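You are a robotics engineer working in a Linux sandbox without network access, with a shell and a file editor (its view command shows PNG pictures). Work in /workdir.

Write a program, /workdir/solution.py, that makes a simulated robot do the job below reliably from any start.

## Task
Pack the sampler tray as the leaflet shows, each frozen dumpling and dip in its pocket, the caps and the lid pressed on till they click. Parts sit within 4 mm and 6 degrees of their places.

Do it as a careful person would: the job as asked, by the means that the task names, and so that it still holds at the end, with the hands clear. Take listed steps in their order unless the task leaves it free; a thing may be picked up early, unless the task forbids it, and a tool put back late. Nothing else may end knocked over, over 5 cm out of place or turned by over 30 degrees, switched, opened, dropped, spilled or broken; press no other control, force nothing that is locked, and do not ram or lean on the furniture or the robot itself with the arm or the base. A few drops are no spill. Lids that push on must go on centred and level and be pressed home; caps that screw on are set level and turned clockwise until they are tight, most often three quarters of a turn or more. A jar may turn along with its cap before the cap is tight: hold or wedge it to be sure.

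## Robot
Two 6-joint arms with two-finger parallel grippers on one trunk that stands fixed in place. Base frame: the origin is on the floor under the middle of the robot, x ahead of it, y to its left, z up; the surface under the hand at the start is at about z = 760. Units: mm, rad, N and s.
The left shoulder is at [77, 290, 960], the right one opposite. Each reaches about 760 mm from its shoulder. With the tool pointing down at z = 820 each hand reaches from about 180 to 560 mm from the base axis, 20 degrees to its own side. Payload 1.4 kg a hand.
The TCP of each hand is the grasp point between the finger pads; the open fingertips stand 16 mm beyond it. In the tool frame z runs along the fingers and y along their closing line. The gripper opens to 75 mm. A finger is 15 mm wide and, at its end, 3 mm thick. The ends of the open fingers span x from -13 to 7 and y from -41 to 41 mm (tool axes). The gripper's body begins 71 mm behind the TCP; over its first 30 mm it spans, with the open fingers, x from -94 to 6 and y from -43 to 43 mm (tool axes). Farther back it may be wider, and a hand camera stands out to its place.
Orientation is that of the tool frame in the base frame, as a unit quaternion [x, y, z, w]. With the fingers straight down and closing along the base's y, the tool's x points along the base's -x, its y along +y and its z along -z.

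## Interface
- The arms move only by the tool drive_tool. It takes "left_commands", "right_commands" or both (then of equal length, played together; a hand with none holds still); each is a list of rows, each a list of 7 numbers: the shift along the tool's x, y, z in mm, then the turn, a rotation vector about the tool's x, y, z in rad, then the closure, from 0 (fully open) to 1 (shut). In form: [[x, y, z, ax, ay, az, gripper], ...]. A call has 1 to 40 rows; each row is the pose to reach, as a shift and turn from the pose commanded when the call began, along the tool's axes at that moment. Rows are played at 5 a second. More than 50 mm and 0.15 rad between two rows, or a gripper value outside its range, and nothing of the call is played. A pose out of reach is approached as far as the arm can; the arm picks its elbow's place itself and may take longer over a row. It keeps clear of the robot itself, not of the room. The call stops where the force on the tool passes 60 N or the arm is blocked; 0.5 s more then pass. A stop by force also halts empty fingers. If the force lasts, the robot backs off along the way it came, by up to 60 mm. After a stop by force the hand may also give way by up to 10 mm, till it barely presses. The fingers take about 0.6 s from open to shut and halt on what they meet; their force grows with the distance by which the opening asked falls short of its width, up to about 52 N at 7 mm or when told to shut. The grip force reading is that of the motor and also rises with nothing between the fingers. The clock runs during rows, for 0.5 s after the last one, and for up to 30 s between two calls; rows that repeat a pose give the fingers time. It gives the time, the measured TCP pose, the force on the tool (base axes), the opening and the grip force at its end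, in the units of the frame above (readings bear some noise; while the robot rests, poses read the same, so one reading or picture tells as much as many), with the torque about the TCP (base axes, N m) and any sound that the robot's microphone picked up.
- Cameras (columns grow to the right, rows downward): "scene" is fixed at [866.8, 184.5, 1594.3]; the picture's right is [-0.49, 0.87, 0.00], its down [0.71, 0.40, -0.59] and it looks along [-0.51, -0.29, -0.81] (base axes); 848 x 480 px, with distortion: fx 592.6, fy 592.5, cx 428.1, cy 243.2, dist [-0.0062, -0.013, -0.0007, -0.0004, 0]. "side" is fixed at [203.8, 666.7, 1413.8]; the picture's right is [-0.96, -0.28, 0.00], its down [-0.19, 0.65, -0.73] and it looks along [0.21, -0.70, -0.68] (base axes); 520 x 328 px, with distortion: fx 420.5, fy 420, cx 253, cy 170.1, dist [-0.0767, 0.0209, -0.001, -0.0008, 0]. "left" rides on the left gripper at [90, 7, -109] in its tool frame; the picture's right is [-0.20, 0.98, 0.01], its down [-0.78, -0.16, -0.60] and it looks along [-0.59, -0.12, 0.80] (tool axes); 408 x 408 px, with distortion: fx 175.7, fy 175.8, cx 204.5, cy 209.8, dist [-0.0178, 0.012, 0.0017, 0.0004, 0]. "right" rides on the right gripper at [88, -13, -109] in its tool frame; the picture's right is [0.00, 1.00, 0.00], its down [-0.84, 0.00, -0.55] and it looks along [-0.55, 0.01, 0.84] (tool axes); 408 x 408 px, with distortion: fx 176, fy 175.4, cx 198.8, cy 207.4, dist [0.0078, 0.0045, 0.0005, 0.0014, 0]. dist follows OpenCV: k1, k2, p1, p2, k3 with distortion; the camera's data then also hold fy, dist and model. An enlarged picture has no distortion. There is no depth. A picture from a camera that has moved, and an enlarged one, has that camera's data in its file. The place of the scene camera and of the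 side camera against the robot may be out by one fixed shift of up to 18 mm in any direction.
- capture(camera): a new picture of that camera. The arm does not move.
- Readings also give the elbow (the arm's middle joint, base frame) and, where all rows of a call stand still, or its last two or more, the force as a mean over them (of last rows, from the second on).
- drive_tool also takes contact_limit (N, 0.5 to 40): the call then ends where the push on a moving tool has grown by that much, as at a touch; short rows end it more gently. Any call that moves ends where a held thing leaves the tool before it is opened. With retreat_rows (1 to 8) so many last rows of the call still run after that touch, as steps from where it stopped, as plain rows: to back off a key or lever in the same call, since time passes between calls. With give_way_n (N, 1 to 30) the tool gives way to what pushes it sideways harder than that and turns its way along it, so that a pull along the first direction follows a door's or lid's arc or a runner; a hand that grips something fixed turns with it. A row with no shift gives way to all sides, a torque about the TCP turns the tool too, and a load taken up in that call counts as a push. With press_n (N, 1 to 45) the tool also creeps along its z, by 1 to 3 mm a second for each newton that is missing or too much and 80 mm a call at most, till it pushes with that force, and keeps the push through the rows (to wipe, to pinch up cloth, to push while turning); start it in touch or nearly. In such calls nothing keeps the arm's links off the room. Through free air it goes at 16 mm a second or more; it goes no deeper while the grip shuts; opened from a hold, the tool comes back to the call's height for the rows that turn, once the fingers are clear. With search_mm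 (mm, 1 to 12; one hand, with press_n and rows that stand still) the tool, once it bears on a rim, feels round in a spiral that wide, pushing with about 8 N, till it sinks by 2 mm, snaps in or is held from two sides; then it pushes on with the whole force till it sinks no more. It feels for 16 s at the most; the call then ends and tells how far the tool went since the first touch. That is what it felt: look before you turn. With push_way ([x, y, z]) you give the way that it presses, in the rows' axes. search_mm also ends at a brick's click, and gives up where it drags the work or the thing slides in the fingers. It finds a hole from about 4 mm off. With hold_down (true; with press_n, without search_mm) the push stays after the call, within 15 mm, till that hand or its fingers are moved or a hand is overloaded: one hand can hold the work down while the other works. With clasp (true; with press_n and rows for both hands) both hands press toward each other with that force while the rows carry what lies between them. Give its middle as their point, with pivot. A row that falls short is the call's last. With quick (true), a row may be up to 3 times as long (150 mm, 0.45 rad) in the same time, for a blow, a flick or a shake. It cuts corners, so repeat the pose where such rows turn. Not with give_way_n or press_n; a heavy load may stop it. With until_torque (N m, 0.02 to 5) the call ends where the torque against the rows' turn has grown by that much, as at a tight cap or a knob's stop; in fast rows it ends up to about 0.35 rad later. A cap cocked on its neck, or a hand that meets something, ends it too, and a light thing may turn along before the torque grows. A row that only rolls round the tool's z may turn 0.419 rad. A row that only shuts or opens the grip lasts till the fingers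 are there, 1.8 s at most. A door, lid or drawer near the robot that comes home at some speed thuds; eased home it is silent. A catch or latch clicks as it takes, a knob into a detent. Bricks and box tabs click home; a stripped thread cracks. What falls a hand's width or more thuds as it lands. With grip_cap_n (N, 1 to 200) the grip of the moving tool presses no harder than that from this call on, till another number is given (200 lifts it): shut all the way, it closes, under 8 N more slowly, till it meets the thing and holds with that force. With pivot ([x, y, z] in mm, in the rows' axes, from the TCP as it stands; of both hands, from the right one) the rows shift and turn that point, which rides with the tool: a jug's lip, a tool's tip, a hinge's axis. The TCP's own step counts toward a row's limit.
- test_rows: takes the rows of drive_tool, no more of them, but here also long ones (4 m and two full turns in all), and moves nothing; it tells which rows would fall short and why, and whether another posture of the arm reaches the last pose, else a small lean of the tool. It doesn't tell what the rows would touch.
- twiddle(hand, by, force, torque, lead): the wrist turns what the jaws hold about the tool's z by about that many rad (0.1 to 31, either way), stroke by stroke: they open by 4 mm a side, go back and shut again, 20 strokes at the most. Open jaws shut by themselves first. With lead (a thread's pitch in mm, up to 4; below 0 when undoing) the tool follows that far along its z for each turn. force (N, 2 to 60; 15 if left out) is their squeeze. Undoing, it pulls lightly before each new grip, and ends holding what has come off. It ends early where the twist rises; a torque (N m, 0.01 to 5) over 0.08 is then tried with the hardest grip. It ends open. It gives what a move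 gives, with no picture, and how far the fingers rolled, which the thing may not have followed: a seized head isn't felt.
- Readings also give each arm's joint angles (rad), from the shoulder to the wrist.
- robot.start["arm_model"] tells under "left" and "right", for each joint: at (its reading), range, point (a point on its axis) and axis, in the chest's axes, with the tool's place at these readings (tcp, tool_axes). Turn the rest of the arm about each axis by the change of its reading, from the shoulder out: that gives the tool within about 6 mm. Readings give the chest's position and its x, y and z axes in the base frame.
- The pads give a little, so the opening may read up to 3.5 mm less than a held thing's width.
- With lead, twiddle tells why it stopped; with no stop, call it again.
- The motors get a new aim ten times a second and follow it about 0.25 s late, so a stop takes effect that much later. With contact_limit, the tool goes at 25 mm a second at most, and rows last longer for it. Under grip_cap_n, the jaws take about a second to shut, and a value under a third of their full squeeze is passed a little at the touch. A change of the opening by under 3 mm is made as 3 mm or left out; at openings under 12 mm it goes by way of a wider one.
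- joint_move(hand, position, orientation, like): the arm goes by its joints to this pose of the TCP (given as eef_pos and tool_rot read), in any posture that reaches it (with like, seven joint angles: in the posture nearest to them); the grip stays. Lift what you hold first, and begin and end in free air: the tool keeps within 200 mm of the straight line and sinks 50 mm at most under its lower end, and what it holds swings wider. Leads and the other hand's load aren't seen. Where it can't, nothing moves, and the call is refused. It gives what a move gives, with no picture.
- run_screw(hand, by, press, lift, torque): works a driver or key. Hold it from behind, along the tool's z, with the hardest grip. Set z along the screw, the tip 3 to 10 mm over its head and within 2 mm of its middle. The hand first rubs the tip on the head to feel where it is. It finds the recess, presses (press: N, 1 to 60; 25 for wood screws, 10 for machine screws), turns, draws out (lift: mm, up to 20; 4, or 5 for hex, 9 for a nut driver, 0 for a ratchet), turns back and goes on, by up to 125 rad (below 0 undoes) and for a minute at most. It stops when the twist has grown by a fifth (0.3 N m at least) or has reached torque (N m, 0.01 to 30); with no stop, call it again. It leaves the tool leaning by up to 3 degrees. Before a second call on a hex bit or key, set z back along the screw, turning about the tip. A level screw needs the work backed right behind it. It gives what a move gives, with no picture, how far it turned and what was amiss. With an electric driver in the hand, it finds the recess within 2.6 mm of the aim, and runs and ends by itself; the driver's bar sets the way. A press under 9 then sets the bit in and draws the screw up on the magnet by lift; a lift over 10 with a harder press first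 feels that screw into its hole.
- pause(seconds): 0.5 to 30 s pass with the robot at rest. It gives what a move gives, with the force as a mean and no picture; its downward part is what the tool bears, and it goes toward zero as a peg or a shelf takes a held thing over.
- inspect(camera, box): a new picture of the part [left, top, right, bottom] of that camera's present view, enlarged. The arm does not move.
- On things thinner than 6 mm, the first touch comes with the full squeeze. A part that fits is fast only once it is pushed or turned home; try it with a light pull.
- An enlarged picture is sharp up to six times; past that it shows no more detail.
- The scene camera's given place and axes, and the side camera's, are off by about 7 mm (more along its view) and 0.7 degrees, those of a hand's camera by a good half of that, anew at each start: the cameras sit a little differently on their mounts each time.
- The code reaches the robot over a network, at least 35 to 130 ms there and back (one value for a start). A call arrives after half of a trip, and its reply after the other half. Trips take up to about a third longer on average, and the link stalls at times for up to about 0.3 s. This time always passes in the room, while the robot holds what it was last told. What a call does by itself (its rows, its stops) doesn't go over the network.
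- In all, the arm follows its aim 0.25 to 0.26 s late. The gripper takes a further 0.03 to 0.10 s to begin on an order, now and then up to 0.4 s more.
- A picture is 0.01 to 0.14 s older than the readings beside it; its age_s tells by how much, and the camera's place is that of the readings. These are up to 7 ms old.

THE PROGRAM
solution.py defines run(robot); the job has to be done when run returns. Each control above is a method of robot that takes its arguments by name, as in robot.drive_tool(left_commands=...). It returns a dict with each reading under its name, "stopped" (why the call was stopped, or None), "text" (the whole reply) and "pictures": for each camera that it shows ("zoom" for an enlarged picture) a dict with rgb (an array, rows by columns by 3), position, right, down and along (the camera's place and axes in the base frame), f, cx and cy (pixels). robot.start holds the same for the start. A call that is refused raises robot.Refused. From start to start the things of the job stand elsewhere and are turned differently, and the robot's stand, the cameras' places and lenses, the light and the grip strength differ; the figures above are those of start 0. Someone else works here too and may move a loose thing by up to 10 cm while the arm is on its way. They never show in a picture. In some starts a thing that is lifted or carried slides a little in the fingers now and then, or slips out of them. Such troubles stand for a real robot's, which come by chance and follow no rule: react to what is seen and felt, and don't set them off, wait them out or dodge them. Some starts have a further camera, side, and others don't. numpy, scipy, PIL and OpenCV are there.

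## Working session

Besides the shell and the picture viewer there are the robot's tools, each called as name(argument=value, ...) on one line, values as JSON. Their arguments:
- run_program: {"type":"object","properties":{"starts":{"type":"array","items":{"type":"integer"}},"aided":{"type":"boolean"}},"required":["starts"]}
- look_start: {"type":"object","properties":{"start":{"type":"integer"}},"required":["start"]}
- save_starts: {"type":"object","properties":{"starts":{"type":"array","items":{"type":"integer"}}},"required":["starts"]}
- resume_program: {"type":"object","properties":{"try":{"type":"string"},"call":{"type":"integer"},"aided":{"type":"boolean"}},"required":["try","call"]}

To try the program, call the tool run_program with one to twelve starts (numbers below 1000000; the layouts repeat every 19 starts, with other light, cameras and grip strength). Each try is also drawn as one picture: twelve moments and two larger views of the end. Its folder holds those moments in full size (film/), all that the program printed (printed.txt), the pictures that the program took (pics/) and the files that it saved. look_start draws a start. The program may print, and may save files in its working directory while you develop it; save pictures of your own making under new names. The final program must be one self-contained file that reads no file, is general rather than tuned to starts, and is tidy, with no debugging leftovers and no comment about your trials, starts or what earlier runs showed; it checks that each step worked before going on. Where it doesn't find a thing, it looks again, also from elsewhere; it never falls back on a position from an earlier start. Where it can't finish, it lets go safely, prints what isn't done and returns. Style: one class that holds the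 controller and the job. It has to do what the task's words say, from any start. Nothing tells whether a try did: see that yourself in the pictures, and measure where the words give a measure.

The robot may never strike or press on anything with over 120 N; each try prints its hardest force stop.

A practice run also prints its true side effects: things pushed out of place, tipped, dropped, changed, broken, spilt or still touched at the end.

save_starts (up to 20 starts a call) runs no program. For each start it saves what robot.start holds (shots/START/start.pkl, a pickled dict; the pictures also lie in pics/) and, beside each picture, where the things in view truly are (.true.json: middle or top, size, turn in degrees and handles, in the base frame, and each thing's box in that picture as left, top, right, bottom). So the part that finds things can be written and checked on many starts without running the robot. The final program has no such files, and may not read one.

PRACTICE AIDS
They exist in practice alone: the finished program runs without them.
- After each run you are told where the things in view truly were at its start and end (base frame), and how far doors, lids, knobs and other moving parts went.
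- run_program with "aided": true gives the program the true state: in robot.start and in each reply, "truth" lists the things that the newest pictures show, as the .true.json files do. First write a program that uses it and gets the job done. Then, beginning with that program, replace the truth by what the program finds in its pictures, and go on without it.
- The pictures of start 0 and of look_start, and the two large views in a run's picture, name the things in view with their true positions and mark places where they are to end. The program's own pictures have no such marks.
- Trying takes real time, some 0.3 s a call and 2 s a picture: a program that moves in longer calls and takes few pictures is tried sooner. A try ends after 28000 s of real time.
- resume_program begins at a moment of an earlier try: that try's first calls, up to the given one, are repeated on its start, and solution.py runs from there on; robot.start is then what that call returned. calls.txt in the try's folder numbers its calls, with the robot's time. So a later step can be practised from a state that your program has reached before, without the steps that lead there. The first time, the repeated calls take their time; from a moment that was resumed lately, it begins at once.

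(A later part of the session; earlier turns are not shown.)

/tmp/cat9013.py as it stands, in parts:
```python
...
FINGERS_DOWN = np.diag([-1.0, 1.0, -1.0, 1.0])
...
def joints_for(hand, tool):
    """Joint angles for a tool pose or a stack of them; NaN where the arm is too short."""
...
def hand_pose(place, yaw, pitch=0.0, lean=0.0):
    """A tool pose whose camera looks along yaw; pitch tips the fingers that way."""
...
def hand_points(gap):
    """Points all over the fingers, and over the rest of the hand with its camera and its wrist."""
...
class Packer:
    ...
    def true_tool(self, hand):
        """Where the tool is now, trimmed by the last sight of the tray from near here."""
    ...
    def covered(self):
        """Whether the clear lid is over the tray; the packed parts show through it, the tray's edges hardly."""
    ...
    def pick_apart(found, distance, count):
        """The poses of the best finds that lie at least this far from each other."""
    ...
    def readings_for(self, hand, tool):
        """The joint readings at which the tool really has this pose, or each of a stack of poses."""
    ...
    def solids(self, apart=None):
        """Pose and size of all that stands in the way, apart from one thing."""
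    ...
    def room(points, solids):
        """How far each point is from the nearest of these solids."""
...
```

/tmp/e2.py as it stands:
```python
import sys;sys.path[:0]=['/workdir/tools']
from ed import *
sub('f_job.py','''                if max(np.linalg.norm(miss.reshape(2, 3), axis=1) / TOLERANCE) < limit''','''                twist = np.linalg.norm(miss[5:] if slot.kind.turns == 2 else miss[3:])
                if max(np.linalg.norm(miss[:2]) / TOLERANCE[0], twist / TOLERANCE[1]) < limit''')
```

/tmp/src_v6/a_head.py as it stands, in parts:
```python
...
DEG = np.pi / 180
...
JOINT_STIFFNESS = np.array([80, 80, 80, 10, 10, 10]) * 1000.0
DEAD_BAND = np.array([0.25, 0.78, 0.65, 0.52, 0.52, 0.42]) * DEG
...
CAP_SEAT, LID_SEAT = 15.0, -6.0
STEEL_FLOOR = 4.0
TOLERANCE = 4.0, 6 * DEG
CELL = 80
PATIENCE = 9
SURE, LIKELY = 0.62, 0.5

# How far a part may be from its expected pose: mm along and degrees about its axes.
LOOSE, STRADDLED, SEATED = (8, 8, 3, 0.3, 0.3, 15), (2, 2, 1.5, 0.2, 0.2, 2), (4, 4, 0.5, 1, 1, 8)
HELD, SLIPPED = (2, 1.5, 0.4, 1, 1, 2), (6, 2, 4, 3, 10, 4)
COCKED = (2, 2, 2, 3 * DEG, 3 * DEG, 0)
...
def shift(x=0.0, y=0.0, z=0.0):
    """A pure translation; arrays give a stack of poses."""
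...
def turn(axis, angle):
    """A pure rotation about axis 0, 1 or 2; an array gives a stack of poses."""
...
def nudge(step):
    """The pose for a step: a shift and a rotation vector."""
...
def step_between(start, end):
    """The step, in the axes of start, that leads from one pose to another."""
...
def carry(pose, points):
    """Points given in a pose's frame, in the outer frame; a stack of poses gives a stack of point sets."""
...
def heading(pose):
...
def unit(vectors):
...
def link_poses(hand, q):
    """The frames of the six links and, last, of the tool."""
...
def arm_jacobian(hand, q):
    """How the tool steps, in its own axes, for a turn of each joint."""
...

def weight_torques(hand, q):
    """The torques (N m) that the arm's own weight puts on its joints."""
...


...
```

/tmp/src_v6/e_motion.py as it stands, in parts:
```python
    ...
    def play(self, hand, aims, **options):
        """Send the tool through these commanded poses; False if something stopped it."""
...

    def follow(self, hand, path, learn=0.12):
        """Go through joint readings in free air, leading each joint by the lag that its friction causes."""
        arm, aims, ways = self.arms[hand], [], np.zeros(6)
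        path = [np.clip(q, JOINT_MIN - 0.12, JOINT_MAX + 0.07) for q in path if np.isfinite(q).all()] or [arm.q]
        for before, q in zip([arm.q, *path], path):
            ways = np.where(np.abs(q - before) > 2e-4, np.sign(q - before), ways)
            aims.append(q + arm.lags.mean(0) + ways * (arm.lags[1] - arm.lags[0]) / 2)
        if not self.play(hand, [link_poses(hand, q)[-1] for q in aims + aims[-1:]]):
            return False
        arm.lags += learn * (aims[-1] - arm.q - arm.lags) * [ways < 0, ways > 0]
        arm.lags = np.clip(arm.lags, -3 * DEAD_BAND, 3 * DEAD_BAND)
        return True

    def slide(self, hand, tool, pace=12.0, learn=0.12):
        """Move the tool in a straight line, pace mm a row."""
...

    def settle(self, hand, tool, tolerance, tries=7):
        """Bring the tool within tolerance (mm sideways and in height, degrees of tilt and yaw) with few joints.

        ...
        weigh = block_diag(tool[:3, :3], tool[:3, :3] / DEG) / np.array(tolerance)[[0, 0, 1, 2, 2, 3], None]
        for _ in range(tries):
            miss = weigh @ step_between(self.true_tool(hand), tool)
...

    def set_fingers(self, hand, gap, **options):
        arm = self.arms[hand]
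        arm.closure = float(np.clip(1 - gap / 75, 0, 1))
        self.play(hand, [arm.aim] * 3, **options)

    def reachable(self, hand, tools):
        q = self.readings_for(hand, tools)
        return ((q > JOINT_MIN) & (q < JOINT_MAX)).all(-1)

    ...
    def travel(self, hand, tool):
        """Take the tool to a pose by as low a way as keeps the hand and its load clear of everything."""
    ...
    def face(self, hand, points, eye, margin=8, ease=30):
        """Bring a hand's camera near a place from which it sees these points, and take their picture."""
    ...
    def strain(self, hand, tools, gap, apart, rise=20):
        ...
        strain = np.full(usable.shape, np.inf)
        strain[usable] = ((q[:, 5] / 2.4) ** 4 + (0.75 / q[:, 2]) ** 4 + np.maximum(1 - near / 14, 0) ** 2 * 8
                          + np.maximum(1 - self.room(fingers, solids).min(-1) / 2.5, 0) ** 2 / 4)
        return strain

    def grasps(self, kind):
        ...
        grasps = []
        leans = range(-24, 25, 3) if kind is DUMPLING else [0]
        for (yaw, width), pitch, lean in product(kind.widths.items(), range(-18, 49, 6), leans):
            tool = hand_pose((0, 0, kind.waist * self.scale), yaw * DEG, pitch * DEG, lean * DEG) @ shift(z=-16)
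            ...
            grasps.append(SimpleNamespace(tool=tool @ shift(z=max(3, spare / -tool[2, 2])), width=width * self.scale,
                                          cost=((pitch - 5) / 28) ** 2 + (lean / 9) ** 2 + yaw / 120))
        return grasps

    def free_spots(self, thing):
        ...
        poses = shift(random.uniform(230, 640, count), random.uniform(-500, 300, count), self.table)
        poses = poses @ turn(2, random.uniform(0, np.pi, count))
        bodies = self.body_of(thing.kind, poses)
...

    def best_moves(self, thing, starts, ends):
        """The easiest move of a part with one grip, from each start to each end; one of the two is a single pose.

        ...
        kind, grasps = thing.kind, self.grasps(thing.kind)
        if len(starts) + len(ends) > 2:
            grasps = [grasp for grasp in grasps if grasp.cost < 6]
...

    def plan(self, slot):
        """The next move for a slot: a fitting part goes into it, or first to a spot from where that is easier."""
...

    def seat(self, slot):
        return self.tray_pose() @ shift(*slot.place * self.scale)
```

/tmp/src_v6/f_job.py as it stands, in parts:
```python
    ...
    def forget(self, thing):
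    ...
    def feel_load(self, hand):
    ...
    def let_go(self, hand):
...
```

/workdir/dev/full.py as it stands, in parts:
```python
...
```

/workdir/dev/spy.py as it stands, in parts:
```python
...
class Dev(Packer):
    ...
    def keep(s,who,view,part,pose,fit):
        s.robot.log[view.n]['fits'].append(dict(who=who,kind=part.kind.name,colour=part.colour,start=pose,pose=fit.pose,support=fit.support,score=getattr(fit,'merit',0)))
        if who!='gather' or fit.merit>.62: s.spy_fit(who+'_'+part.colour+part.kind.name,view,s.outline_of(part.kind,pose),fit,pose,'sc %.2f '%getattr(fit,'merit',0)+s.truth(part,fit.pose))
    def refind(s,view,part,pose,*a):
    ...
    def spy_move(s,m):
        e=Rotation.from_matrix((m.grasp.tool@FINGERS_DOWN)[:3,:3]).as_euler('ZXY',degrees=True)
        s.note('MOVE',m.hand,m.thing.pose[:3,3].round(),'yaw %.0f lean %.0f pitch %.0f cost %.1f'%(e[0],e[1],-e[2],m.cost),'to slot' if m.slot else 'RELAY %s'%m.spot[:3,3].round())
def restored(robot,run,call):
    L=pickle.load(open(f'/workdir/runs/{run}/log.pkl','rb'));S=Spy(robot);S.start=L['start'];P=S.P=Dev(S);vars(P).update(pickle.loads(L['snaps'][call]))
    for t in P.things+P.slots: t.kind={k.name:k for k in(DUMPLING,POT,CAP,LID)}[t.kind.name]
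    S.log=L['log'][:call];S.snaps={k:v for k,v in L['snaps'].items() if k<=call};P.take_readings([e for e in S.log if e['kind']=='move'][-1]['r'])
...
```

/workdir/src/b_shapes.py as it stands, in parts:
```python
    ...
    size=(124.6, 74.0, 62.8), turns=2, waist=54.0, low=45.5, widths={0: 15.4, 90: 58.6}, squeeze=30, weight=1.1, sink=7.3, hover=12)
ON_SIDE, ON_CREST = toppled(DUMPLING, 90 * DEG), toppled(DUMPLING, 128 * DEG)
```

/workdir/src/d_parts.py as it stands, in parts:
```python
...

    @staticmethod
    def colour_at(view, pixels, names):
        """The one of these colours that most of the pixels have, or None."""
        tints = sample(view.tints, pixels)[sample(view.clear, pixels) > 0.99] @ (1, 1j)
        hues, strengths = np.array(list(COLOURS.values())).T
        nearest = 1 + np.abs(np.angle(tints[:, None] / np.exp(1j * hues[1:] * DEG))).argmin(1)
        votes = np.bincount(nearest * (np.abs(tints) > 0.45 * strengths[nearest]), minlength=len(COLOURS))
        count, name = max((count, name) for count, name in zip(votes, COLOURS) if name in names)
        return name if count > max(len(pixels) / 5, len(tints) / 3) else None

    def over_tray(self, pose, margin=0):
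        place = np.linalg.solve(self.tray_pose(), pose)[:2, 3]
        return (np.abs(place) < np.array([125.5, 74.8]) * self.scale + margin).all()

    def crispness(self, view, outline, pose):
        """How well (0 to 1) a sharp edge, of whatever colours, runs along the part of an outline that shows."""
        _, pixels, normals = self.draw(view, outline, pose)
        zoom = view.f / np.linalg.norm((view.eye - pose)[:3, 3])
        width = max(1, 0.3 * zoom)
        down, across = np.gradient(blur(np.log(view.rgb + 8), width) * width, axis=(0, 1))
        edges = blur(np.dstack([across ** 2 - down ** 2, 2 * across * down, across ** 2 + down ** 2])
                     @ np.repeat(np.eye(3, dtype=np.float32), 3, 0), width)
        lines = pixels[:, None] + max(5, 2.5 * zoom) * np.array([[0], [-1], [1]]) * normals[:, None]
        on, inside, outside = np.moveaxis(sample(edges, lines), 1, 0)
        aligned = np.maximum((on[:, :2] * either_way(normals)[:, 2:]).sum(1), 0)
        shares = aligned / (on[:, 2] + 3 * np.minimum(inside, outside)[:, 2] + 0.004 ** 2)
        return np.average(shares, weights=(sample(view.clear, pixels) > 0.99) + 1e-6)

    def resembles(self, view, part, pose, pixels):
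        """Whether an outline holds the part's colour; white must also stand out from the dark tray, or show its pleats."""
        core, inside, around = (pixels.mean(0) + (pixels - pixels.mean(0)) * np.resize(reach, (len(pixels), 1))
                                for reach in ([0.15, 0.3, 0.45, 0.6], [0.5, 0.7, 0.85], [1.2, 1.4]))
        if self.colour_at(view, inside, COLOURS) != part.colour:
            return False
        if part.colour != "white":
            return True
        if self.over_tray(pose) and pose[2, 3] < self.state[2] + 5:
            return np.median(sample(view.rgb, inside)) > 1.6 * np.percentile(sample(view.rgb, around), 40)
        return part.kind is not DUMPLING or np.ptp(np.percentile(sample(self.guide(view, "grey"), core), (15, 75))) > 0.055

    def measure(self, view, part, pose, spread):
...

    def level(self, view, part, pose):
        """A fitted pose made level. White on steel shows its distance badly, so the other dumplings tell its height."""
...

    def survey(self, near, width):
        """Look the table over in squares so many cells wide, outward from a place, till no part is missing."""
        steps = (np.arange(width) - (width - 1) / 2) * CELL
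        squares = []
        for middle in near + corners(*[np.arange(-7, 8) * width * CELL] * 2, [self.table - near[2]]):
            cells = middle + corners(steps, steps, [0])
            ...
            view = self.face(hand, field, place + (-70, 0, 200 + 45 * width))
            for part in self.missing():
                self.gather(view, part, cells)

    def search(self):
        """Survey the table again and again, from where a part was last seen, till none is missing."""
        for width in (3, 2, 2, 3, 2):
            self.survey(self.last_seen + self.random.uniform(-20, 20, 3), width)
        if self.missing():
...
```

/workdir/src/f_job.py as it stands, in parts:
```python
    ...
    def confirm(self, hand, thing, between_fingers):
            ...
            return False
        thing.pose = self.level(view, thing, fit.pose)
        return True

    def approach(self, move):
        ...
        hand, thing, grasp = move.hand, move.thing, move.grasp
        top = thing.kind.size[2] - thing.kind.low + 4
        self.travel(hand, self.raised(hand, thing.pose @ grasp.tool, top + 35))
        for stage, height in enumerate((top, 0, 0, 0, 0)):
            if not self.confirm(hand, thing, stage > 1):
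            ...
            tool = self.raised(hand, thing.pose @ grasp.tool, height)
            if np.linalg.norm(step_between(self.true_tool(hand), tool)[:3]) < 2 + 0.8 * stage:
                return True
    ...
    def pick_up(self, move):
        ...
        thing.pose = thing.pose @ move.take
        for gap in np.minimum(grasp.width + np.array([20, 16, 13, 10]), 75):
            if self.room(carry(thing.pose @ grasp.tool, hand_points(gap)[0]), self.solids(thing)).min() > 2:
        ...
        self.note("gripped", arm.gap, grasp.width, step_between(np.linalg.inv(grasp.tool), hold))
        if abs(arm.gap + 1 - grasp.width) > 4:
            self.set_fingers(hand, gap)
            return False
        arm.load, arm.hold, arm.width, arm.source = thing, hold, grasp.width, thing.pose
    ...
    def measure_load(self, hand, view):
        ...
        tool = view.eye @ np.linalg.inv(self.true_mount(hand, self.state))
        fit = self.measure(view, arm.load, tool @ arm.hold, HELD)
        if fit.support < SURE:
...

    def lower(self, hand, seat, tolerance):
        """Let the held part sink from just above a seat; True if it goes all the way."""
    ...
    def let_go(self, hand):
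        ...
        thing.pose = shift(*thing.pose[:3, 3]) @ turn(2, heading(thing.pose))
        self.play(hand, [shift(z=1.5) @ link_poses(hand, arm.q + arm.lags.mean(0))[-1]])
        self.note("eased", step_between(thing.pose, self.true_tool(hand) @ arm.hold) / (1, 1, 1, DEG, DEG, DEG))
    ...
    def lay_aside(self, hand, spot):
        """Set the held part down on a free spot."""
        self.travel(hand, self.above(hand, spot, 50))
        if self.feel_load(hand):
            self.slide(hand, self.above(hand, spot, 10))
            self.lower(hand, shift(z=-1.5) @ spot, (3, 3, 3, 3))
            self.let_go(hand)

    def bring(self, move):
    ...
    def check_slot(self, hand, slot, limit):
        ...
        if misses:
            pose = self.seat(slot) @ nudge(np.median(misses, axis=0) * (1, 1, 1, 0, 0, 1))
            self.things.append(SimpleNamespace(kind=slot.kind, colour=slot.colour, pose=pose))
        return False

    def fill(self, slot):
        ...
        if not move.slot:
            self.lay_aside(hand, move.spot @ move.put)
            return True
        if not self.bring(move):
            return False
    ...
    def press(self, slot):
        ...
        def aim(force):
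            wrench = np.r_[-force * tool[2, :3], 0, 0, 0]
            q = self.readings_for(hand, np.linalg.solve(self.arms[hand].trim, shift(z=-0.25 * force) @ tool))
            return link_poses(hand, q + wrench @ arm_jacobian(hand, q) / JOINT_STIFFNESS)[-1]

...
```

```bash
cd /workdir/tools; cat > e1.py <<'EOF'
from ed import *
# head
sub('a_head.py','HELD, SLIPPED = (2, 1.5, 0.4, 1, 1, 2), (6, 2, 4, 3, 10, 4)','HELD, HELD_LID, SLIPPED = (2, 1.5, 0.4, 1, 1, 2), (0.6, 0.5, 0.15, 0.2, 0.2, 2), (6, 2, 4, 3, 10, 4)')
sub('a_head.py','SURE, LIKELY = 0.62, 0.5\n','SURE, LIKELY = 0.62, 0.5\nVIEWPOINTS = [(-60, 90, 210), (-60, -90, 210), (25, -150, 140), (-150, 0, 140), (25, 150, 140)]\n')
sub('a_head.py','def weight_torques(','''def joint_give(hand, q, force):
    """How far the soft joints give when the tool is pushed up with a force."""
    return force * link_poses(hand, q)[-1][2, :3] @ arm_jacobian(hand, q)[:3] / JOINT_STIFFNESS


def weight_torques(''')
sub('b_shapes.py','ON_SIDE, ON_CREST = toppled(DUMPLING, 90 * DEG), toppled(DUMPLING, 128 * DEG)','LEANING, ON_SIDE, ON_CREST = (toppled(DUMPLING, roll * DEG) for roll in (35, 90, 128))')
# parts
between('d_parts.py','    def level(self','    def survey(self','''    @staticmethod
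    def refine(view, thing, pose, error):
        """Blend a fitted pose into what is known of a part; a view tells its direction better than its distance."""
        ray, miss = unit(view.eye[:3, 3] - carry(pose, (0, 0, thing.kind.waist))), (pose - thing.pose)[:3, 3]
        doubt = thing.doubt + np.eye(3) * (0.04 + np.sum(np.cross(miss, ray) ** 2) / 4)
        gain = doubt @ np.linalg.inv(doubt + np.eye(3) * error ** 2 + 12 * np.outer(ray, ray))
        thing.pose, thing.doubt = shift(*thing.pose[:3, 3] + gain @ miss) @ turn(2, heading(pose)), doubt - gain @ doubt

    def postures(self, kind):
        """The ways a part may lie: once the work has begun, a dumpling may have rolled over."""
        return [kind] + [ON_SIDE, ON_CREST, LEANING] * (kind is DUMPLING and self.steel is not None)

    def locate(self, hand, slot, pose):
        """Look at a find from several sides and, if it holds up, note the part in the posture that fits best."""
        guesses = [SimpleNamespace(kind=kind, colour=slot.colour, pose=pose @ turn(2, flip), merits=[],
                                   doubt=np.diag([25, 25, 3 if self.steel is None else 25]))
                   for kind in self.postures(slot.kind) for flip in (0, np.pi)[:1 + (kind.turns == 1)]]
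        for count, eye in enumerate(VIEWPOINTS[:1 + len(guesses)]):
            view = self.face(hand, self.body_of(slot.kind, pose), pose[:3, 3] + eye, 14)
            for guess in guesses:
                fit = self.refind(view, guess, guess.pose)
                guess.merits.append(fit.merit)
                if fit.support > 0.45:
                    self.refine(view, guess, fit.pose, 1.2)
            best = max(guesses, key=lambda guess: np.mean(np.maximum(guess.merits, LIKELY)))
            if np.mean(sorted(best.merits)[-2:]) < (0.68 if count else 0.64) - 0.04 * bool(best.kind.roll):
                return
        self.note("LOCATED", slot.colour, slot.kind.name, round(best.kind.roll / DEG), best.pose[:3, 3] - (0, 0, self.table), np.array([np.mean(np.maximum(g.merits, LIKELY)) for g in guesses]))
        self.things.append(best)

    @staticmethod
    def alike(parts, model):
        return [part for part in parts if (part.kind.name, part.colour) == (model.kind.name, model.colour)]

    def missing(self):
        """One open slot for each sort of part of which too few are known."""
        wanted = [slot for slot in self.slots if slot.lies is None]
        return list({(slot.kind.name, slot.colour): slot for slot in wanted
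                     if len(self.alike(self.things, slot)) < len(self.alike(wanted, slot))}.values())

    def gather(self, view, slot, kind, cells):
        """Note the parts for a slot that a view shows in one posture round these places, as long as any are missing."""
        feet = cells + (0, 0, STEEL_FLOOR * (slot.kind is DUMPLING))
        yaws = np.arange(0, 360 / kind.turns, 10 if kind.turns <= 2 else 360) * DEG
        found = self.comb(view, slot.colour, self.outline_of(kind, shift()), feet, yaws, kind.waist, 0.62 * CELL, 1.5)
        for pose in self.pick_apart([find for find in found if find[0] > (0.33 if kind is CAP else LIKELY)], 15, 6):
            if not self.alike(self.missing(), slot):
                return
            fit = self.refind(view, SimpleNamespace(kind=kind, colour=slot.colour), pose)
            others = [other.pose[:2, 3] for other in self.everything() if other.colour == slot.colour]
            if fit.merit > 0.61 and fit.shown > 0.6 and all(np.linalg.norm(other - fit.pose[:2, 3]) > 20 for other in others):
                self.locate(view.hand, slot, pose)

''')
sub('d_parts.py','''    def survey(self, near, width):
        """Look the table over in squares so many cells wide, outward from a place, till no part is missing."""''','''    def survey(self, near, width, height=0):
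        """Look for parts this high over the table, in squares so many cells wide, outward from a place, till none is missing."""''')
sub('d_parts.py','[self.table - near[2]]','[self.table + height - near[2]]')
sub('d_parts.py','''            for part in self.missing():
                self.gather(view, part, cells)''','''            for slot in self.missing():
                for kind in self.postures(slot.kind):
                    self.gather(view, slot, kind, cells)''')
sub('d_parts.py','''        for width in (3, 2, 2, 3, 2):
            self.survey(self.last_seen + self.random.uniform(-20, 20, 3), width)''','''        for width, height in ((3, 0), (2, 0), (2, 20), (2, 0), (3, 40), (2, 8)):
            self.survey(self.last_seen + self.random.uniform(-20, 20, 3), width, height)''')
# motion
between('e_motion.py','''        for before, q in zip([arm.q, *path], path):''','''    def slide(''','''        for before, q in zip([arm.q, *path], path):
            ways = np.where(np.abs(q - before) > 2e-4, np.sign(q - before), ways)
            aims.append(self.aim_for(hand, q, ways))
        if not self.play(hand, aims + aims[-1:]):
            return False
        arm.lags += learn * (path[-1] - arm.q) * [ways < 0, ways > 0]
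        arm.lags = np.clip(arm.lags, -DEAD_BAND - 2 * DEG, DEAD_BAND + 2 * DEG)
        return True

''')
sub('e_motion.py','''    def follow(self, hand, path, learn=0.12):
        """Go through joint readings in free air, leading each joint by the lag that its friction causes."""''','''    def aim_for(self, hand, q, ways=0):
        """The pose to command for joints that come these ways to these readings, against friction and the load's weight."""
        arm = self.arms[hand]
        friction = (arm.lags[1] - arm.lags[0]) / 2
        friction[1] *= 0.3 + 0.07 * weight_torques(hand, q)[1]
        sag = joint_give(hand, q, arm.load.kind.weight) if arm.load else 0
        return link_poses(hand, q + arm.lags.mean(0) + ways * friction + sag)[-1]

    def follow(self, hand, path, learn=0.12):
        """Go through joint readings in free air, and learn by how much each joint lags."""''')
sub('e_motion.py','tolerance, tries=7):','tolerance):')
sub('e_motion.py','for _ in range(tries):','for _ in range(13):')
between('e_motion.py','    def set_fingers(','    def reachable(','''    def set_fingers(self, hand, gap, **options):
        """Open or shut the fingers while the joints rest in their friction."""
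        arm = self.arms[hand]
        self.play(hand, [self.aim_for(hand, arm.q)])
        arm.closure = float(np.clip(1 - gap / 75, 0, 1))
        self.play(hand, [arm.aim], **options)

''')
sub('e_motion.py','''        strain[usable] = ((q[:, 5] / 2.4) ** 4 + (0.75 / q[:, 2]) ** 4 + np.maximum(1 - near / 14, 0) ** 2 * 8
''','''        strain[usable] = ((q[:, 5] / 2.4) ** 4 + (0.82 / q[:, 2]) ** 4 + np.maximum(1 - near / 14, 0) ** 2 * 8 + 30 * (near < 3)
''')
sub('e_motion.py','''        leans = range(-24, 25, 3) if kind is DUMPLING else [0]
        for (yaw, width), pitch, lean in product(kind.widths.items(), range(-18, 49, 6), leans):''','''        leans = range(-24, 25, 3) if kind is DUMPLING else (-9, 0, 9) if kind.roll else [0]
        for (yaw, width), pitch, lean in product(kind.widths.items(), range(-36 if kind.roll else -18, 49, 6), leans):''')
sub('e_motion.py','+ yaw / 120))','+ abs(yaw) / 120))')
sub('e_motion.py','random.uniform(0, np.pi, count))','random.uniform(0, 2 * np.pi, count))')
between('e_motion.py','    def best_moves(','        if len(starts)','''    def best_moves(self, thing, kind, starts, ends):
        """The easiest move of a part with one grip, for each start and end; either may be a single pose.

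        After setbacks chance has a say, so that a grip that fails isn't tried for ever.
        """
        grasps = self.grasps(kind)
''')
between('e_motion.py','    def plan(self','    def seat(','''    def rolled(self, kind, roll):
        """The pose, over a spot, of a toppled dumpling that has been rolled back to this angle."""
        return shift(z=toppled(DUMPLING, roll).waist * self.scale) @ turn(0, roll - kind.roll) @ shift(z=-kind.waist * self.scale)

    def relays(self, thing, seat):
        """Moves of a part to free spots, each with the cost of what has to follow.

        A toppled dumpling is rolled back till it drops onto its foot, or first laid on its side where that can be done.
        """
        kind, spots, moves = thing.kind, self.free_spots(thing), []
        if kind.roll:
            rightings = self.best_moves(thing, ON_SIDE, spots, spots @ self.rolled(ON_SIDE, RIGHTED))
            ways = [(self.rolled(kind, min(RIGHTED, kind.roll / 3)), np.zeros(len(spots))),
                    (self.rolled(kind, ON_SIDE.roll - 2 * DEG), [move.cost + 3 for move in rightings])]
        else:
            ways = [(shift(), [move.cost + 2 for move in self.best_moves(thing, kind, spots, seat[None])])]
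        for posture, costs in ways:
            for move, spot, cost in zip(self.best_moves(thing, kind, thing.pose[None], spots @ posture), spots, costs):
                move.cost, move.slot, move.spot, move.put = move.cost + cost, None, spot, posture @ move.put
                moves.append(move)
        return moves

    def plan(self, slot):
        """The next move for a slot: a fitting part goes into it, or first to a spot from where that is easier.

        Parts that have gone astray come first. A lid that lies askew on the tray is laid flat before it is put on again.
        """
        seat, things = self.seat(slot), self.alike(self.things, slot)
        things = [thing for thing in things if thing.kind.roll or self.over_tray(thing.pose, 15)] or things
        move = min((self.best_moves(thing, thing.kind, thing.pose[None], seat[None])[0] for thing in things),
                   key=lambda move: (move.cost, move.thing.pose[1, 3]))
        move.slot = slot
        move.cost += np.inf if move.thing.kind.roll else 25 * (slot.kind is LID and self.covered())
        if move.cost > 3:
            move = min([move] + self.relays(move.thing, seat), key=lambda option: option.cost)
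        if not np.isfinite(move.cost):
            raise RuntimeError(f"a {slot.colour} {slot.kind.name} or its place is out of reach")
        return move

''')
sub('a_head.py','STEEL_FLOOR = 4.0\n','STEEL_FLOOR = 4.0\nRIGHTED = 20 * DEG\n')
# job
sub('f_job.py','        thing.pose = self.level(view, thing, fit.pose)\n','        self.refine(view, thing, fit.pose, 0.3)\n')
sub('f_job.py','''        top = thing.kind.size[2] - thing.kind.low + 4
''','''        top, thing.doubt = thing.kind.size[2] - thing.kind.low + 4, np.diag([9, 9, 5])
''')
sub('f_job.py','enumerate((top, 0, 0, 0, 0))','enumerate((top, 0, 0, 0, 0, 0))')
sub('f_job.py','if np.linalg.norm(step_between(self.true_tool(hand), tool)[:3]) < 2 + 0.8 * stage:','if np.linalg.norm((self.true_tool(hand) - tool)[:3, 3] * (1, 1, 1.8)) < 2 + 0.6 * stage:')
sub('f_job.py','np.array([20, 16, 13, 10])','np.array([20, 16, 13, 10, 8])')
sub('f_job.py','''        if abs(arm.gap + 1 - grasp.width) > 4:
            self.set_fingers(hand, gap)
''','''        if abs(arm.gap + 0.8 - grasp.width) > 1.4 + grasp.width / 30:
            self.set_fingers(hand, gap)
            self.forget(thing)
''')
sub('f_job.py','tool @ arm.hold, HELD)','tool @ arm.hold, HELD_LID if arm.load.kind is LID else HELD)')
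sub('f_job.py','shift(z=1.5) @ link_poses(hand, arm.q + arm.lags.mean(0))[-1]','shift(z=1.5) @ self.aim_for(hand, arm.q)')
sub('f_job.py','''            pose = self.seat(slot) @ nudge(np.median(misses, axis=0) * (1, 1, 1, 0, 0, 1))
            self.things.append(SimpleNamespace(kind=slot.kind, colour=slot.colour, pose=pose))
''','''            self.locate(hand, slot, self.seat(slot) @ nudge(np.median(misses, axis=0) * (1, 1, 1, 0, 0, 1)))
''')
sub('f_job.py','''            self.lay_aside(hand, move.spot @ move.put)
            return True
''','''            self.arms[hand].hold = self.arms[hand].hold @ np.linalg.inv(move.put)
            if self.lay_aside(hand, move.spot) and move.thing.kind.roll:
                self.forget(move.thing)
            return True
''')
sub('f_job.py','''        """Set the held part down on a free spot."""
        self.travel(hand, self.above(hand, spot, 50))
        if self.feel_load(hand):
            self.slide(hand, self.above(hand, spot, 10))
            self.lower(hand, shift(z=-1.5) @ spot, (3, 3, 3, 3))
            self.let_go(hand)
''','''        """Set the held part down on a free spot; False if it is lost on the way."""
        self.travel(hand, self.above(hand, spot, 50))
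        if not self.feel_load(hand):
            return False
        self.slide(hand, self.above(hand, spot, 10))
        self.lower(hand, shift(z=-1.5) @ spot, (3, 3, 3, 3))
        self.let_go(hand)
        return True
''')
sub('f_job.py','''            wrench = np.r_[-force * tool[2, :3], 0, 0, 0]
''','')
sub('f_job.py','q + wrench @ arm_jacobian(hand, q) / JOINT_STIFFNESS','q - joint_give(hand, q, force)')
sub('/workdir/dev/full.py',"    for t in P.things+P.slots: t.kind={k.name:k for k in(DUMPLING,POT,CAP,LID)}[t.kind.name]","    for t in P.things+P.slots: t.kind={(k.name,k.roll):k for k in(DUMPLING,POT,CAP,LID,LEANING,ON_SIDE,ON_CREST)}[t.kind.name,getattr(t.kind,'roll',0)]")
sub('/workdir/dev/full.py',"'to slot' if m.slot else 'RELAY %s'%m.spot[:3,3].round())","'to slot' if m.slot else 'RELAY %s roll %.0f by %.0f'%(m.spot[:3,3].round(),m.thing.kind.roll/DEG,np.arctan2(m.put[2,1],m.put[2,2])/DEG))")
sub('/workdir/dev/full.py',"s.spy_fit(who+'_'+part.colour+part.kind.name,","s.spy_fit(who+'_'+part.colour+part.kind.name+('%d%s'%(round(part.kind.roll/DEG),'ab'[int(heading(pose)>0)]) if part.kind.roll else ''),")
EOF
python e1.py; grep -n "weight_torques\|0.07" t_lag4.py | head; cat t_plan.py | head -30; cat t_spot.py | head -20
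```

```text
from off import *
from t_lay import truth
def job(a):
    s,seed=a;P=Packer(SimpleNamespace(start=pickle.load(open('/workdir/shots/0/start.pkl','rb'))));T=[t for t in truth(s) if 'tilt' in t];rng=np.random.default_rng(seed+s)
    tr=[t for t in T if 'black' in t['name']][0];P.state[:5]=*tr['centre'][:2],tr['foot_top_z'][1],tr['yaw']*DEG,tr['size'][0]/251
    if seed:
        for h in SIDE: P.state[ARM_STATE[h]][:6]=rng.normal(size=6)*[.5,.5,.5,3,1.5,3]*DEG
    for t in T:
        n=t['name'];k=DUMPLING if n.endswith('dumpling') else POT if 'dip' in n else CAP if 'cap' in n else LID if 'lid' in n else None
        if k: P.things.append(SimpleNamespace(kind=k,colour=next((c for c in COLOURS if c in n),'teal'),pose=shift(*t['centre'][:2],t['foot_top_z'][0])@turn(2,t['yaw']*DEG)))
    plan='purple green white green white purple white purple green'.split()
    S=[(DUMPLING,c,(*at,-6.5)) for st in('white','green','purple') for c,at in zip(plan,LONG_POCKETS) if c==st]+[(POT,c,(*at,-6.5)) for c,at in zip(('yellow','red'),ROUND_POCKETS)]+[(CAP,'white',(*at,15)) for at in ROUND_POCKETS]+[(LID,'teal',(0,0,-6))]
    P.slots=[SimpleNamespace(kind=k,colour=c,place=np.array(p),lies=None) for k,c,p in S]
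    feet=lambda L:np.vstack([P.body_of(t.kind,t.pose@np.diag([.6,.6,0,1]))[:,:2] for t in L])
    P.steel=Delaunay(feet([t for t in P.things if t.kind is DUMPLING]));P.worktop=Delaunay(np.vstack([P.body_of(t.kind,t.pose)[:,:2] for t in P.things]));out=[];t0=time.time()
    for sl in P.slots:
        for i in range(3):
            try: m=P.plan(sl)
            except RuntimeError: out.append('FAIL');break
            R=(m.grasp.tool@FINGERS_DOWN)[:3,:3];e=Rotation.from_matrix(R).as_euler('ZXY',degrees=True)
            out.append('%s%s%d%s%s%s'%(m.hand[0],'x' if e[0]>45 else '',round(-e[2]),'/%d'%round(e[1]) if abs(e[1])>1 else '','(%.0f)'%m.cost if m.cost>3 and m.slot else '',' ' if m.slot else '>'))
            if m.slot: sl.lies=shift(*sl.place*P.scale);P.things=[t for t in P.things if t is not m.thing];break
            m.thing.pose=m.spot;out[-1]+='s' if m.spot[2,3]>P.table+1 else ''
    return '%d %.0fs '%(s,time.time()-t0)+''.join(out)
if __name__=='__main__':
    from multiprocessing import Pool
    for o in Pool(2).map(job,[(s,int(sys.argv[1])) for s in (map(int,sys.argv[2:]) if sys.argv[2:] else range(19))],1): print(o)
from off import *
KC=[(DUMPLING,'white','white dump'),(DUMPLING,'green','green dump'),(DUMPLING,'purple','purple dump'),(POT,'red','red dip'),(POT,'yellow','yellow dip'),(CAP,'white','cap'),(LID,'teal','lid')]
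KC=[k for k in KC if os.environ.get('K','') in k[1]]
def job(r):
    P,V,T=cached(r);R=[]
    V=[v for v in V if v.hand];V=[v for i,v in enumerate(V) if v.tag!='tray']
    for vi,v in enumerate(V):
        for kind,col,nm in KC:
            z=P.table+(4 if kind is DUMPLING else 0)
            F=P.spot(v,kind,col,corners(range(200,750,100),range(-650,600,100),[z]))
            TT=[t for t in T if nm in t['name']];used=set()
            for t in TT:
                _,px,n=P.draw(v,P.outline_of(kind),t['pose']);vis=(sample(v.clear,px)>.99).mean();d=np.linalg.norm(t['pose'][:3,3]-v.eye[:3,3])
                m=[f for f in F if np.linalg.norm(f.pose[:2,3]-t['pose'][:2,3])<15];used|={id(f) for f in m}
                el=np.degrees(np.arcsin((v.eye[2,3]-t['pose'][2,3])/d))
                if vis>.9:
                    f=max(m,key=lambda f:f.support) if m else None
                    c=crop(v,carry(t['pose'],kind.cloud),120,1.5)
                    R.append(dict(r=r,vi=vi,nm=nm,true=True,el=el,res=v.f/d,sup=f.support if f else -1,right=f.right if f else False,shown=f.shown if f else 0,err=(f.pose[:3,3]-t['pose'][:3,3]) if f else None,dyaw=((heading(f.pose)-heading(t['pose']))/DEG+90)%180-90 if f else 0,im=over(img(c),P,c,P.outline_of(kind),f.pose) if f else img(c)))
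            for f in F:Traceback (most recent call last):
  File "/workdir/tools/e1.py", line 211, in <module>
    sub('/workdir/dev/full.py',"    for t in P.things+P.slots: t.kind={k.name:k for k in(DUMPLING,POT,CAP,LID)}[t.kind.name]","    for t in P.things+P.slots: t.kind={(k.name,k.roll):k for k in(DUMPLING,POT,CAP,LID,LEANING,ON_SIDE,ON_CREST)}[t.kind.name,getattr(t.kind,'roll',0)]")
    ~~~^^^^^^^^^^^^^^^^^^^^^^^^^^^^^^^^^^^^^^^^^^^^^^^^^^^^^^^^^^^^^^^^^^^^^^^^^^^^^^^^^^^^^^^^^^^^^^^^^^^^^^^^^^^^^^^^^^^^^^^^^^^^^^^^^^^^^^^^^^^^^^^^^^^^^^^^^^^^^^^^^^^^^^^^^^^^^^^^^^^^^^^^^^^^^^^^^^^^^^^^^^^^^^^^^^^^^^^^^^^^^^^^^^^^^^^^^^^^^^^^^^^^^^^^^^^^^^^^^^^^^^^^^^^^^^^^^
  File "/workdir/tools/ed.py", line 3, in sub
    s=open(f).read();assert s.count(a)>=1,(f,a);assert n==0 or s.count(a)==1,('many',f,a);open(f,'w').write(s.replace(a,b))
                            ^^^^^^^^^^^^^
AssertionError: ('/workdir/dev/full.py', '    for t in P.things+P.slots: t.kind={k.name:k for k in(DUMPLING,POT,CAP,LID)}[t.kind.name]')
```

```bash
cd /workdir/tools; grep -n "full.py" e1.py | cut -d: -f2- | sed 's#dev/full.py#dev/spy.py#' > e2.py; sed -i '1i from ed import *' e2.py; python e2.py; python - <<'EOF'
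from off import *
for p in ((300,100,820),(500,0,800),(600,-100,800),(230,450,1000)):
    q=joints_for('left',hand_pose(p,0,0.3));print(q,weight_torques('left',q),joint_give('left',q,1.1)/DEG)
EOF
time python t_plan.py 0
```

```text
[0.71 0.26 2.19 0.46 1.76 0.69] [ 0.    6.5   4.39  0.33 -0.1  -0.  ] [ 0.   -0.23 -0.18 -0.14  0.03  0.  ]
[0.61 1.12 0.81 0.96 1.74 0.58] [ 0.   12.64  5.29  0.36 -0.08  0.  ] [ 0.   -0.4  -0.22 -0.15  0.02 -0.  ]
[0.64  nan  nan  nan 1.75 0.62] [nan nan nan nan nan nan] [nan nan nan nan nan nan]
[-0.74 -0.25  1.95  1.22  1.37 -0.72] [0.   3.18 5.21 0.32 0.1  0.  ] [-0.   -0.16 -0.21 -0.14 -0.03 -0.  ]
0 18s l30/3 l18 l6 r12/3(4) l0/-3 l18 l12/-3(3) l12>r0 l0/6 r12 r12 r6 r6 r6 
1 13s l36/3 l18 l-6 l30(5) l6/-3 l18/6 l-12/6(4) l30(5) l0/6 r36 r18 r30 r18 rx30 
2 21s r30 r30 l24 r0/6 r6/-6(3) l6>sr12 r0/-6 r12(4) l12>sr0/-6 r6 r12 r6 r6 r12 
3 27s r-12 l42 l12/6 r42(5) l30(5) r18/-3 l42(6) r30(5) l12>r0/-6 r12 r12 r18 r12 r12 
4 7s r30 l30 l18 r0/3 l18/-3(4) r6/-3 r0/3 r6 r0/-6 r6 r6 r6 r12 r24 
5 7s l24 l6 l0/-6 l12/-3 l0/-3 l24 l0/-3 l18(5) l6/6 l30 l30 l36 r36 rx48(4) 
6 31s r18 l36/3 l-6 r36/3(5) l0/-3(6) l0/-6>r6 l6>r30/3(5) l12/-3>r0 l12/9(3) r12 r12 r6 r6 r12 
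7 43s l24/3>r0/6 l42/3(3) l24 l24>r0/6(7) l24/-3>r0/3(4) l12>r12 l42/3(7) l24>r0 l24>r0/-3 r18 r12 r18 r12 rx18 
8 21s r18 r30/-3 l24/3 l12>r0 l24/-3>r0/3 r30/3 r0 r12(4) l12>r0/-3 r18 r6 r18 r6 r6 
9 35s r12 r30/-3 l24/-6>r12 r30/3(5) l12/3>sr12/3(4) r36/-12(7) r30(6) r42(5) r24/-9(5) r12 r12 r12 r18 r24 
10 18s l-12/-6 l18 l0/3 l0/-6(6) l0/3 l12 l0/-3(4) l-6(4) l0/6 r30 l24 r30 r24 rx42(3) 
11 33s r18 r24 r6/6 r18/6(4) l18/6>r0/6 l6/3>sr6 l12>r0/3 l12>r0 l12>r0/-6 r6 r0 r6 r0 r6 
12 40s r42/-3(4) l12>r18/-3 l30 l12>r42(6) l36/3(7) l18>r6 r36/-6(10) l18/3>r0 l18>r0/-6 r18 r12 r18 r12 r24 
13 20s l6>r18 l18/3 l6 l42(6) l0/3 l12/6 l0/-3(4) l6>r6 l6/6 r12 r18 r12 r6 r18 
14 16s r6 r24 r18/-3 r6/-6 l18>sr0/-6 l24/-9>sr12 r0/6 r24>r0 r36/3>r0/-3 r0 r6 r6 r12 r18 
15 48s l12/6>r6/-21(9) l24/6>r0/12(4) l30(3) r30/-18(50) l6/3>sl36/6(8) l30>r0/3 l42/9(11) l30>r0/9(9) l30>r0/6 r30 r24 r36 r24 r42>rx30 
16 13s r18 l24 r0/-6 r12/6 l12/-3 l30 r12/3(3) l6>sr6 l12/6 r12 r12 r6 r-12 r6 
17 7s l24 l6 l12/3 l6/-3 l0/-6 l18 l0/-3 l12(4) l0/6 r12 r12 r6 r6 r12 
18 16s r12 l24 l12/3(3) l12/-3>r0/3 l12/-3 l30 r0/3 l6>r0 l12/6 r6 r-12 r6 r6 r6 
real	3m38.182s
user	6m35.725s
sys	0m29.617s
```

```bash
cd /workdir/tools; python - <<'EOF'
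import re
s=open('t_plan.py').read()
i=s.index("    s,seed=a;");j=s.index("out=[];t0")
open('t_set.py','w').write("from off import *\nfrom t_lay import truth\ndef setup(*a):\n"+s[i:j]+"P.note=lambda*a:0;return P\n")
EOF
cat > t_p15.py <<'EOF'
from t_set import *
P=setup(15,0)
for sl in P.slots[:4]:
    for i in range(3):
        m=P.plan(sl)
        if m.cost>20:
            for nm,tool in(('take',m.thing.pose@m.take@m.grasp.tool),('put',P.seat(sl)@m.put@m.grasp.tool)):
                r=carry(tool,hand_points(38)[1]);print(nm,tool[:3,3],P.readings_for(m.hand,tool),[(round(P.room(r,[s]).min()),s[1]) for s in P.solids(m.thing) if P.room(r,[s]).min()<14],r[:,2].min()-P.table)
        if m.slot: sl.lies=shift(*sl.place*P.scale);P.things=[t for t in P.things if t is not m.thing];break
        m.thing.pose=m.spot
print(P.state[:5],[t.pose[:3,3] for t in P.things if t.kind is LID])
EOF
python t_p15.py; grep MOVE ../runs/019_start53/notes.txt | cut -c1-110
```

```text
take [466.98  97.63 783.91] [ 0.72  1.    1.18  0.53  1.13 -1.33] [(7, array([25.67, 13.27, 29.58]))] 25.13946993362231
put [626.65 -90.05 785.56] [ 0.29  1.28  0.63  0.89  1.07 -1.51] [(0, array([25.67, 13.27, 29.58]))] 26.794848419678033
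[ 592.   -115.    769.     -1.34    0.98] [array([ 668., -359.,  757.])]
231 #141 MOVE left [442. 204. 761.] yaw -0 lean 9 pitch 12 cost 11.8 RELAY [ 427. -110.  759.]
257 #156 MOVE right [ 426. -109.  757.] yaw -0 lean 18 pitch 6 cost 6.8 to slot
299 #184 MOVE left [514. 184. 761.] yaw 0 lean 9 pitch 42 cost 5.1 to slot
351 #225 MOVE left [567. 204. 761.] yaw -0 lean 0 pitch 30 cost 1.8 to slot
388 #252 MOVE right [468. 108. 762.] yaw -0 lean 18 pitch -0 cost 15.5 to slot
430 #281 MOVE left [586. 111. 762.] yaw 0 lean 3 pitch 36 cost 7.8 to slot
469 #307 MOVE left [511. 109. 761.] yaw -0 lean 0 pitch 12 cost 3.3 RELAY [426.  -7. 759.]
499 #327 MOVE right [426.  -7. 759.] yaw -0 lean 3 pitch 12 cost 0.8 to slot
515 #336 MOVE right [394. -15. 759.] yaw -0 lean 3 pitch 6 cost 0.7 to slot
543 #361 MOVE left [476. 247. 762.] yaw -0 lean 6 pitch 42 cost 8.5 to slot
595 #401 MOVE left [428. 151. 762.] yaw -0 lean 3 pitch 24 cost 9.0 RELAY [ 421. -124.  759.]
625 #417 MOVE right [ 420. -123.  758.] yaw -0 lean 9 pitch -0 cost 6.0 to slot
665 #443 MOVE left [552. 263. 762.] yaw -0 lean -3 pitch 24 cost 4.4 RELAY [ 469. -102.  759.]
700 #464 MOVE right [ 469. -102.  759.] yaw -0 lean 6 pitch -0 cost 1.4 to slot
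732 #488 MOVE right [ 466. -172.  758.] yaw -0 lean 0 pitch 30 cost 2.4 to slot
762 #513 MOVE right [438. -53. 758.] yaw -0 lean 0 pitch 18 cost 0.6 to slot
788 #535 MOVE right [ 432. -231.  757.] yaw -0 lean 0 pitch 30 cost 1.1 to slot
858 #594 MOVE right [ 499. -393.  757.] yaw -0 lean 0 pitch 18 cost 0.5 to slot
917 #651 MOVE right [ 667. -358.  761.] yaw -0 lean 0 pitch 36 cost 5.5 RELAY [ 554. -378.  759.]
984 #701 MOVE right [ 556. -378.  760.] yaw 90 lean 0 pitch 24 cost 1.7 to slot
1060 #766 MOVE right [ 594. -116.  765.] yaw 90 lean 0 pitch 30 cost 1.9 to slot
1156 #851 MOVE right [ 595. -116.  770.] yaw 90 lean 0 pitch 30 cost 3.4 to slot
1243 #926 MOVE right [ 595. -115.  773.] yaw 90 lean 0 pitch 30 cost 5.6 to slot
```

```bash
cd /workdir/tools; cat > t_right.py <<'EOF'
from t_set import *
def job(a):
    s,k=a;P=setup(s,k+1);rng=np.random.default_rng(s*7+k);n=rng.integers(0,9);t0=time.time()
    for sl in P.slots[:n]:
        t=P.alike(P.things,sl)[0];sl.lies=shift(*sl.place*P.scale);P.things=[x for x in P.things if x is not t]
    sl=P.slots[n];t=P.alike(P.things,sl)[0];t.kind=(ON_SIDE,ON_CREST,ON_SIDE,LEANING)[rng.integers(4)];p0=t.pose[:3,3]
    for _ in range(200):
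        a=rng.uniform(0,1)**2;p=p0*(1-a)+a*P.seat(sl)[:3,3]+rng.normal(0,15,3);t.pose=shift(p[0],p[1],P.table+4)@turn(2,rng.uniform(0,6.28))
        if P.over_tray(t.pose): t.pose[2,3]=P.state[2]
        if P.room(P.body_of(t.kind,t.pose)+(0,0,1),P.solids(t)).min()>0: break
    out='%2d n%d %s%s: '%(s,n,t.pose[:2,3].round(),'T'*int(P.over_tray(t.pose)))
    for i in range(4):
        try: m=P.plan(sl)
        except RuntimeError: out+='FAIL';break
        e=Rotation.from_matrix((m.grasp.tool@FINGERS_DOWN)[:3,:3]).as_euler('ZXY',degrees=True);d=np.arctan2(m.put[2,1],m.put[2,2])
        st=[P.strain(m.hand,T[None],63,t,14)[0] for T in(t.pose@m.grasp.tool,m.spot@m.put@m.grasp.tool)]
        out+='%s%d/%d %d>%d (%.0f: %.0f %.0f) '%(m.hand[0],round(-e[2]),round(e[1]),round(t.kind.roll/DEG),round((t.kind.roll+d)/DEG),m.cost,*st)
        if t.kind.roll+d<.6: break
        t.kind,t.pose=ON_SIDE,m.spot
    return out+'%.0fs'%(time.time()-t0)
from multiprocessing import Pool
for o in Pool(2).map(job,[(s,k) for s in range(19) for k in range(2)],1): print(o)
EOF
time python t_right.py
```

```text
 0 n7 [394. 241.]: l30/0 90>20 (2: 0 0) 2s
 0 n4 [425.  10.]T: l-30/0 90>20 (5: 2 0) 2s
 1 n8 [540. 344.]: l12/0 90>88 (6: 0 0) l-24/0 90>20 (2: 0 0) 2s
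 1 n6 [409. 325.]: l0/0 128>88 (6: 0 0) l-24/0 90>20 (2: 0 0) 2s
 2 n1 [440. 121.]: l6/9 35>12 (2: 0 0) 1s
 2 n8 [477. -24.]: r18/0 90>88 (6: 0 0) l-24/0 90>20 (2: 0 0) 3s
 3 n2 [422. 119.]: l0/-9 35>12 (3: 1 0) 2s
 3 n6 [307. 215.]: l6/0 128>88 (6: 0 0) l-24/0 90>20 (2: 0 0) 3s
 4 n5 [ 375. -155.]T: r0/0 35>12 (2: 1 0) 1s
 4 n8 [421.  -4.]: l30/0 90>20 (2: 0 0) 1s
 5 n0 [590. 103.]T: l0/-9 128>88 (12: 1 3) l30/0 90>20 (2: 0 0) 3s
 5 n3 [328. 213.]: l30/0 90>20 (3: 0 1) 2s
 6 n0 [470. -17.]T: r18/0 35>12 (1: 0 0) 1s
 6 n4 [491.  43.]: r30/0 90>20 (3: 0 1) 2s
 7 n0 [513.  28.]: r24/0 128>88 (8: 1 0) r36/0 90>20 (3: 0 0) 3s
 7 n7 [469. 208.]: l6/0 35>12 (1: 0 0) 1s
 8 n3 [486. 154.]: l6/-9 90>88 (7: 0 0) l-24/0 90>20 (2: 0 0) 3s
 8 n0 [321. 239.]: l-24/0 90>20 (6: 3 0) 2s
 9 n4 [559.  63.]: r36/-9 90>88 (10: 2 0) r-30/0 90>20 (2: 0 0) 2s
 9 n4 [ 532. -149.]T: r12/0 35>12 (4: 2 0) 1s
10 n5 [491. 356.]: l12/0 128>88 (7: 0 0) l30/0 90>20 (2: 0 1) 3s
10 n8 [425. 211.]: l0/0 128>88 (6: 0 0) l-24/0 90>20 (2: 0 0) 3s
11 n0 [459. -54.]: r12/0 35>12 (1: 0 0) 2s
11 n6 [477. 169.]: l18/0 128>88 (8: 0 0) l30/0 90>20 (2: 0 0) 3s
12 n5 [473. -54.]T: r30/9 90>20 (6: 3 0) 2s
12 n6 [485.  70.]: r30/0 90>20 (2: 0 0) 1s
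13 n6 [465. 176.]: l0/0 128>88 (6: 0 0) l-24/0 90>20 (2: 0 0) 3s
13 n4 [381. 239.]: l30/-9 90>20 (5: 2 0) 1s
14 n3 [ 452. -219.]T: r6/0 35>12 (1: 0 0) 1s
14 n8 [ 543. -135.]: r30/0 90>20 (3: 1 0) 1s
15 n2 [561. -41.]T: r30/0 90>88 (8: 1 0) r-24/0 90>20 (3: 0 1) 3s
15 n4 [475. 102.]: l18/0 35>12 (1: 0 0) 1s
16 n1 [393. -68.]T: r-24/0 90>20 (3: 1 1) 1s
16 n2 [352.   5.]: r36/0 90>20 (2: 0 0) 2s
17 n3 [375. 150.]: l6/9 35>12 (4: 2 0) 1s
17 n2 [389. 338.]: l12/-9 35>12 (4: 2 0) 1s
18 n2 [360. -12.]: r36/0 90>20 (2: 0 0) 2s
18 n4 [522.  69.]: l30/0 90>20 (2: 0 0) 1s
real	0m36.815s
user	1m8.938s
sys	0m2.568s
```

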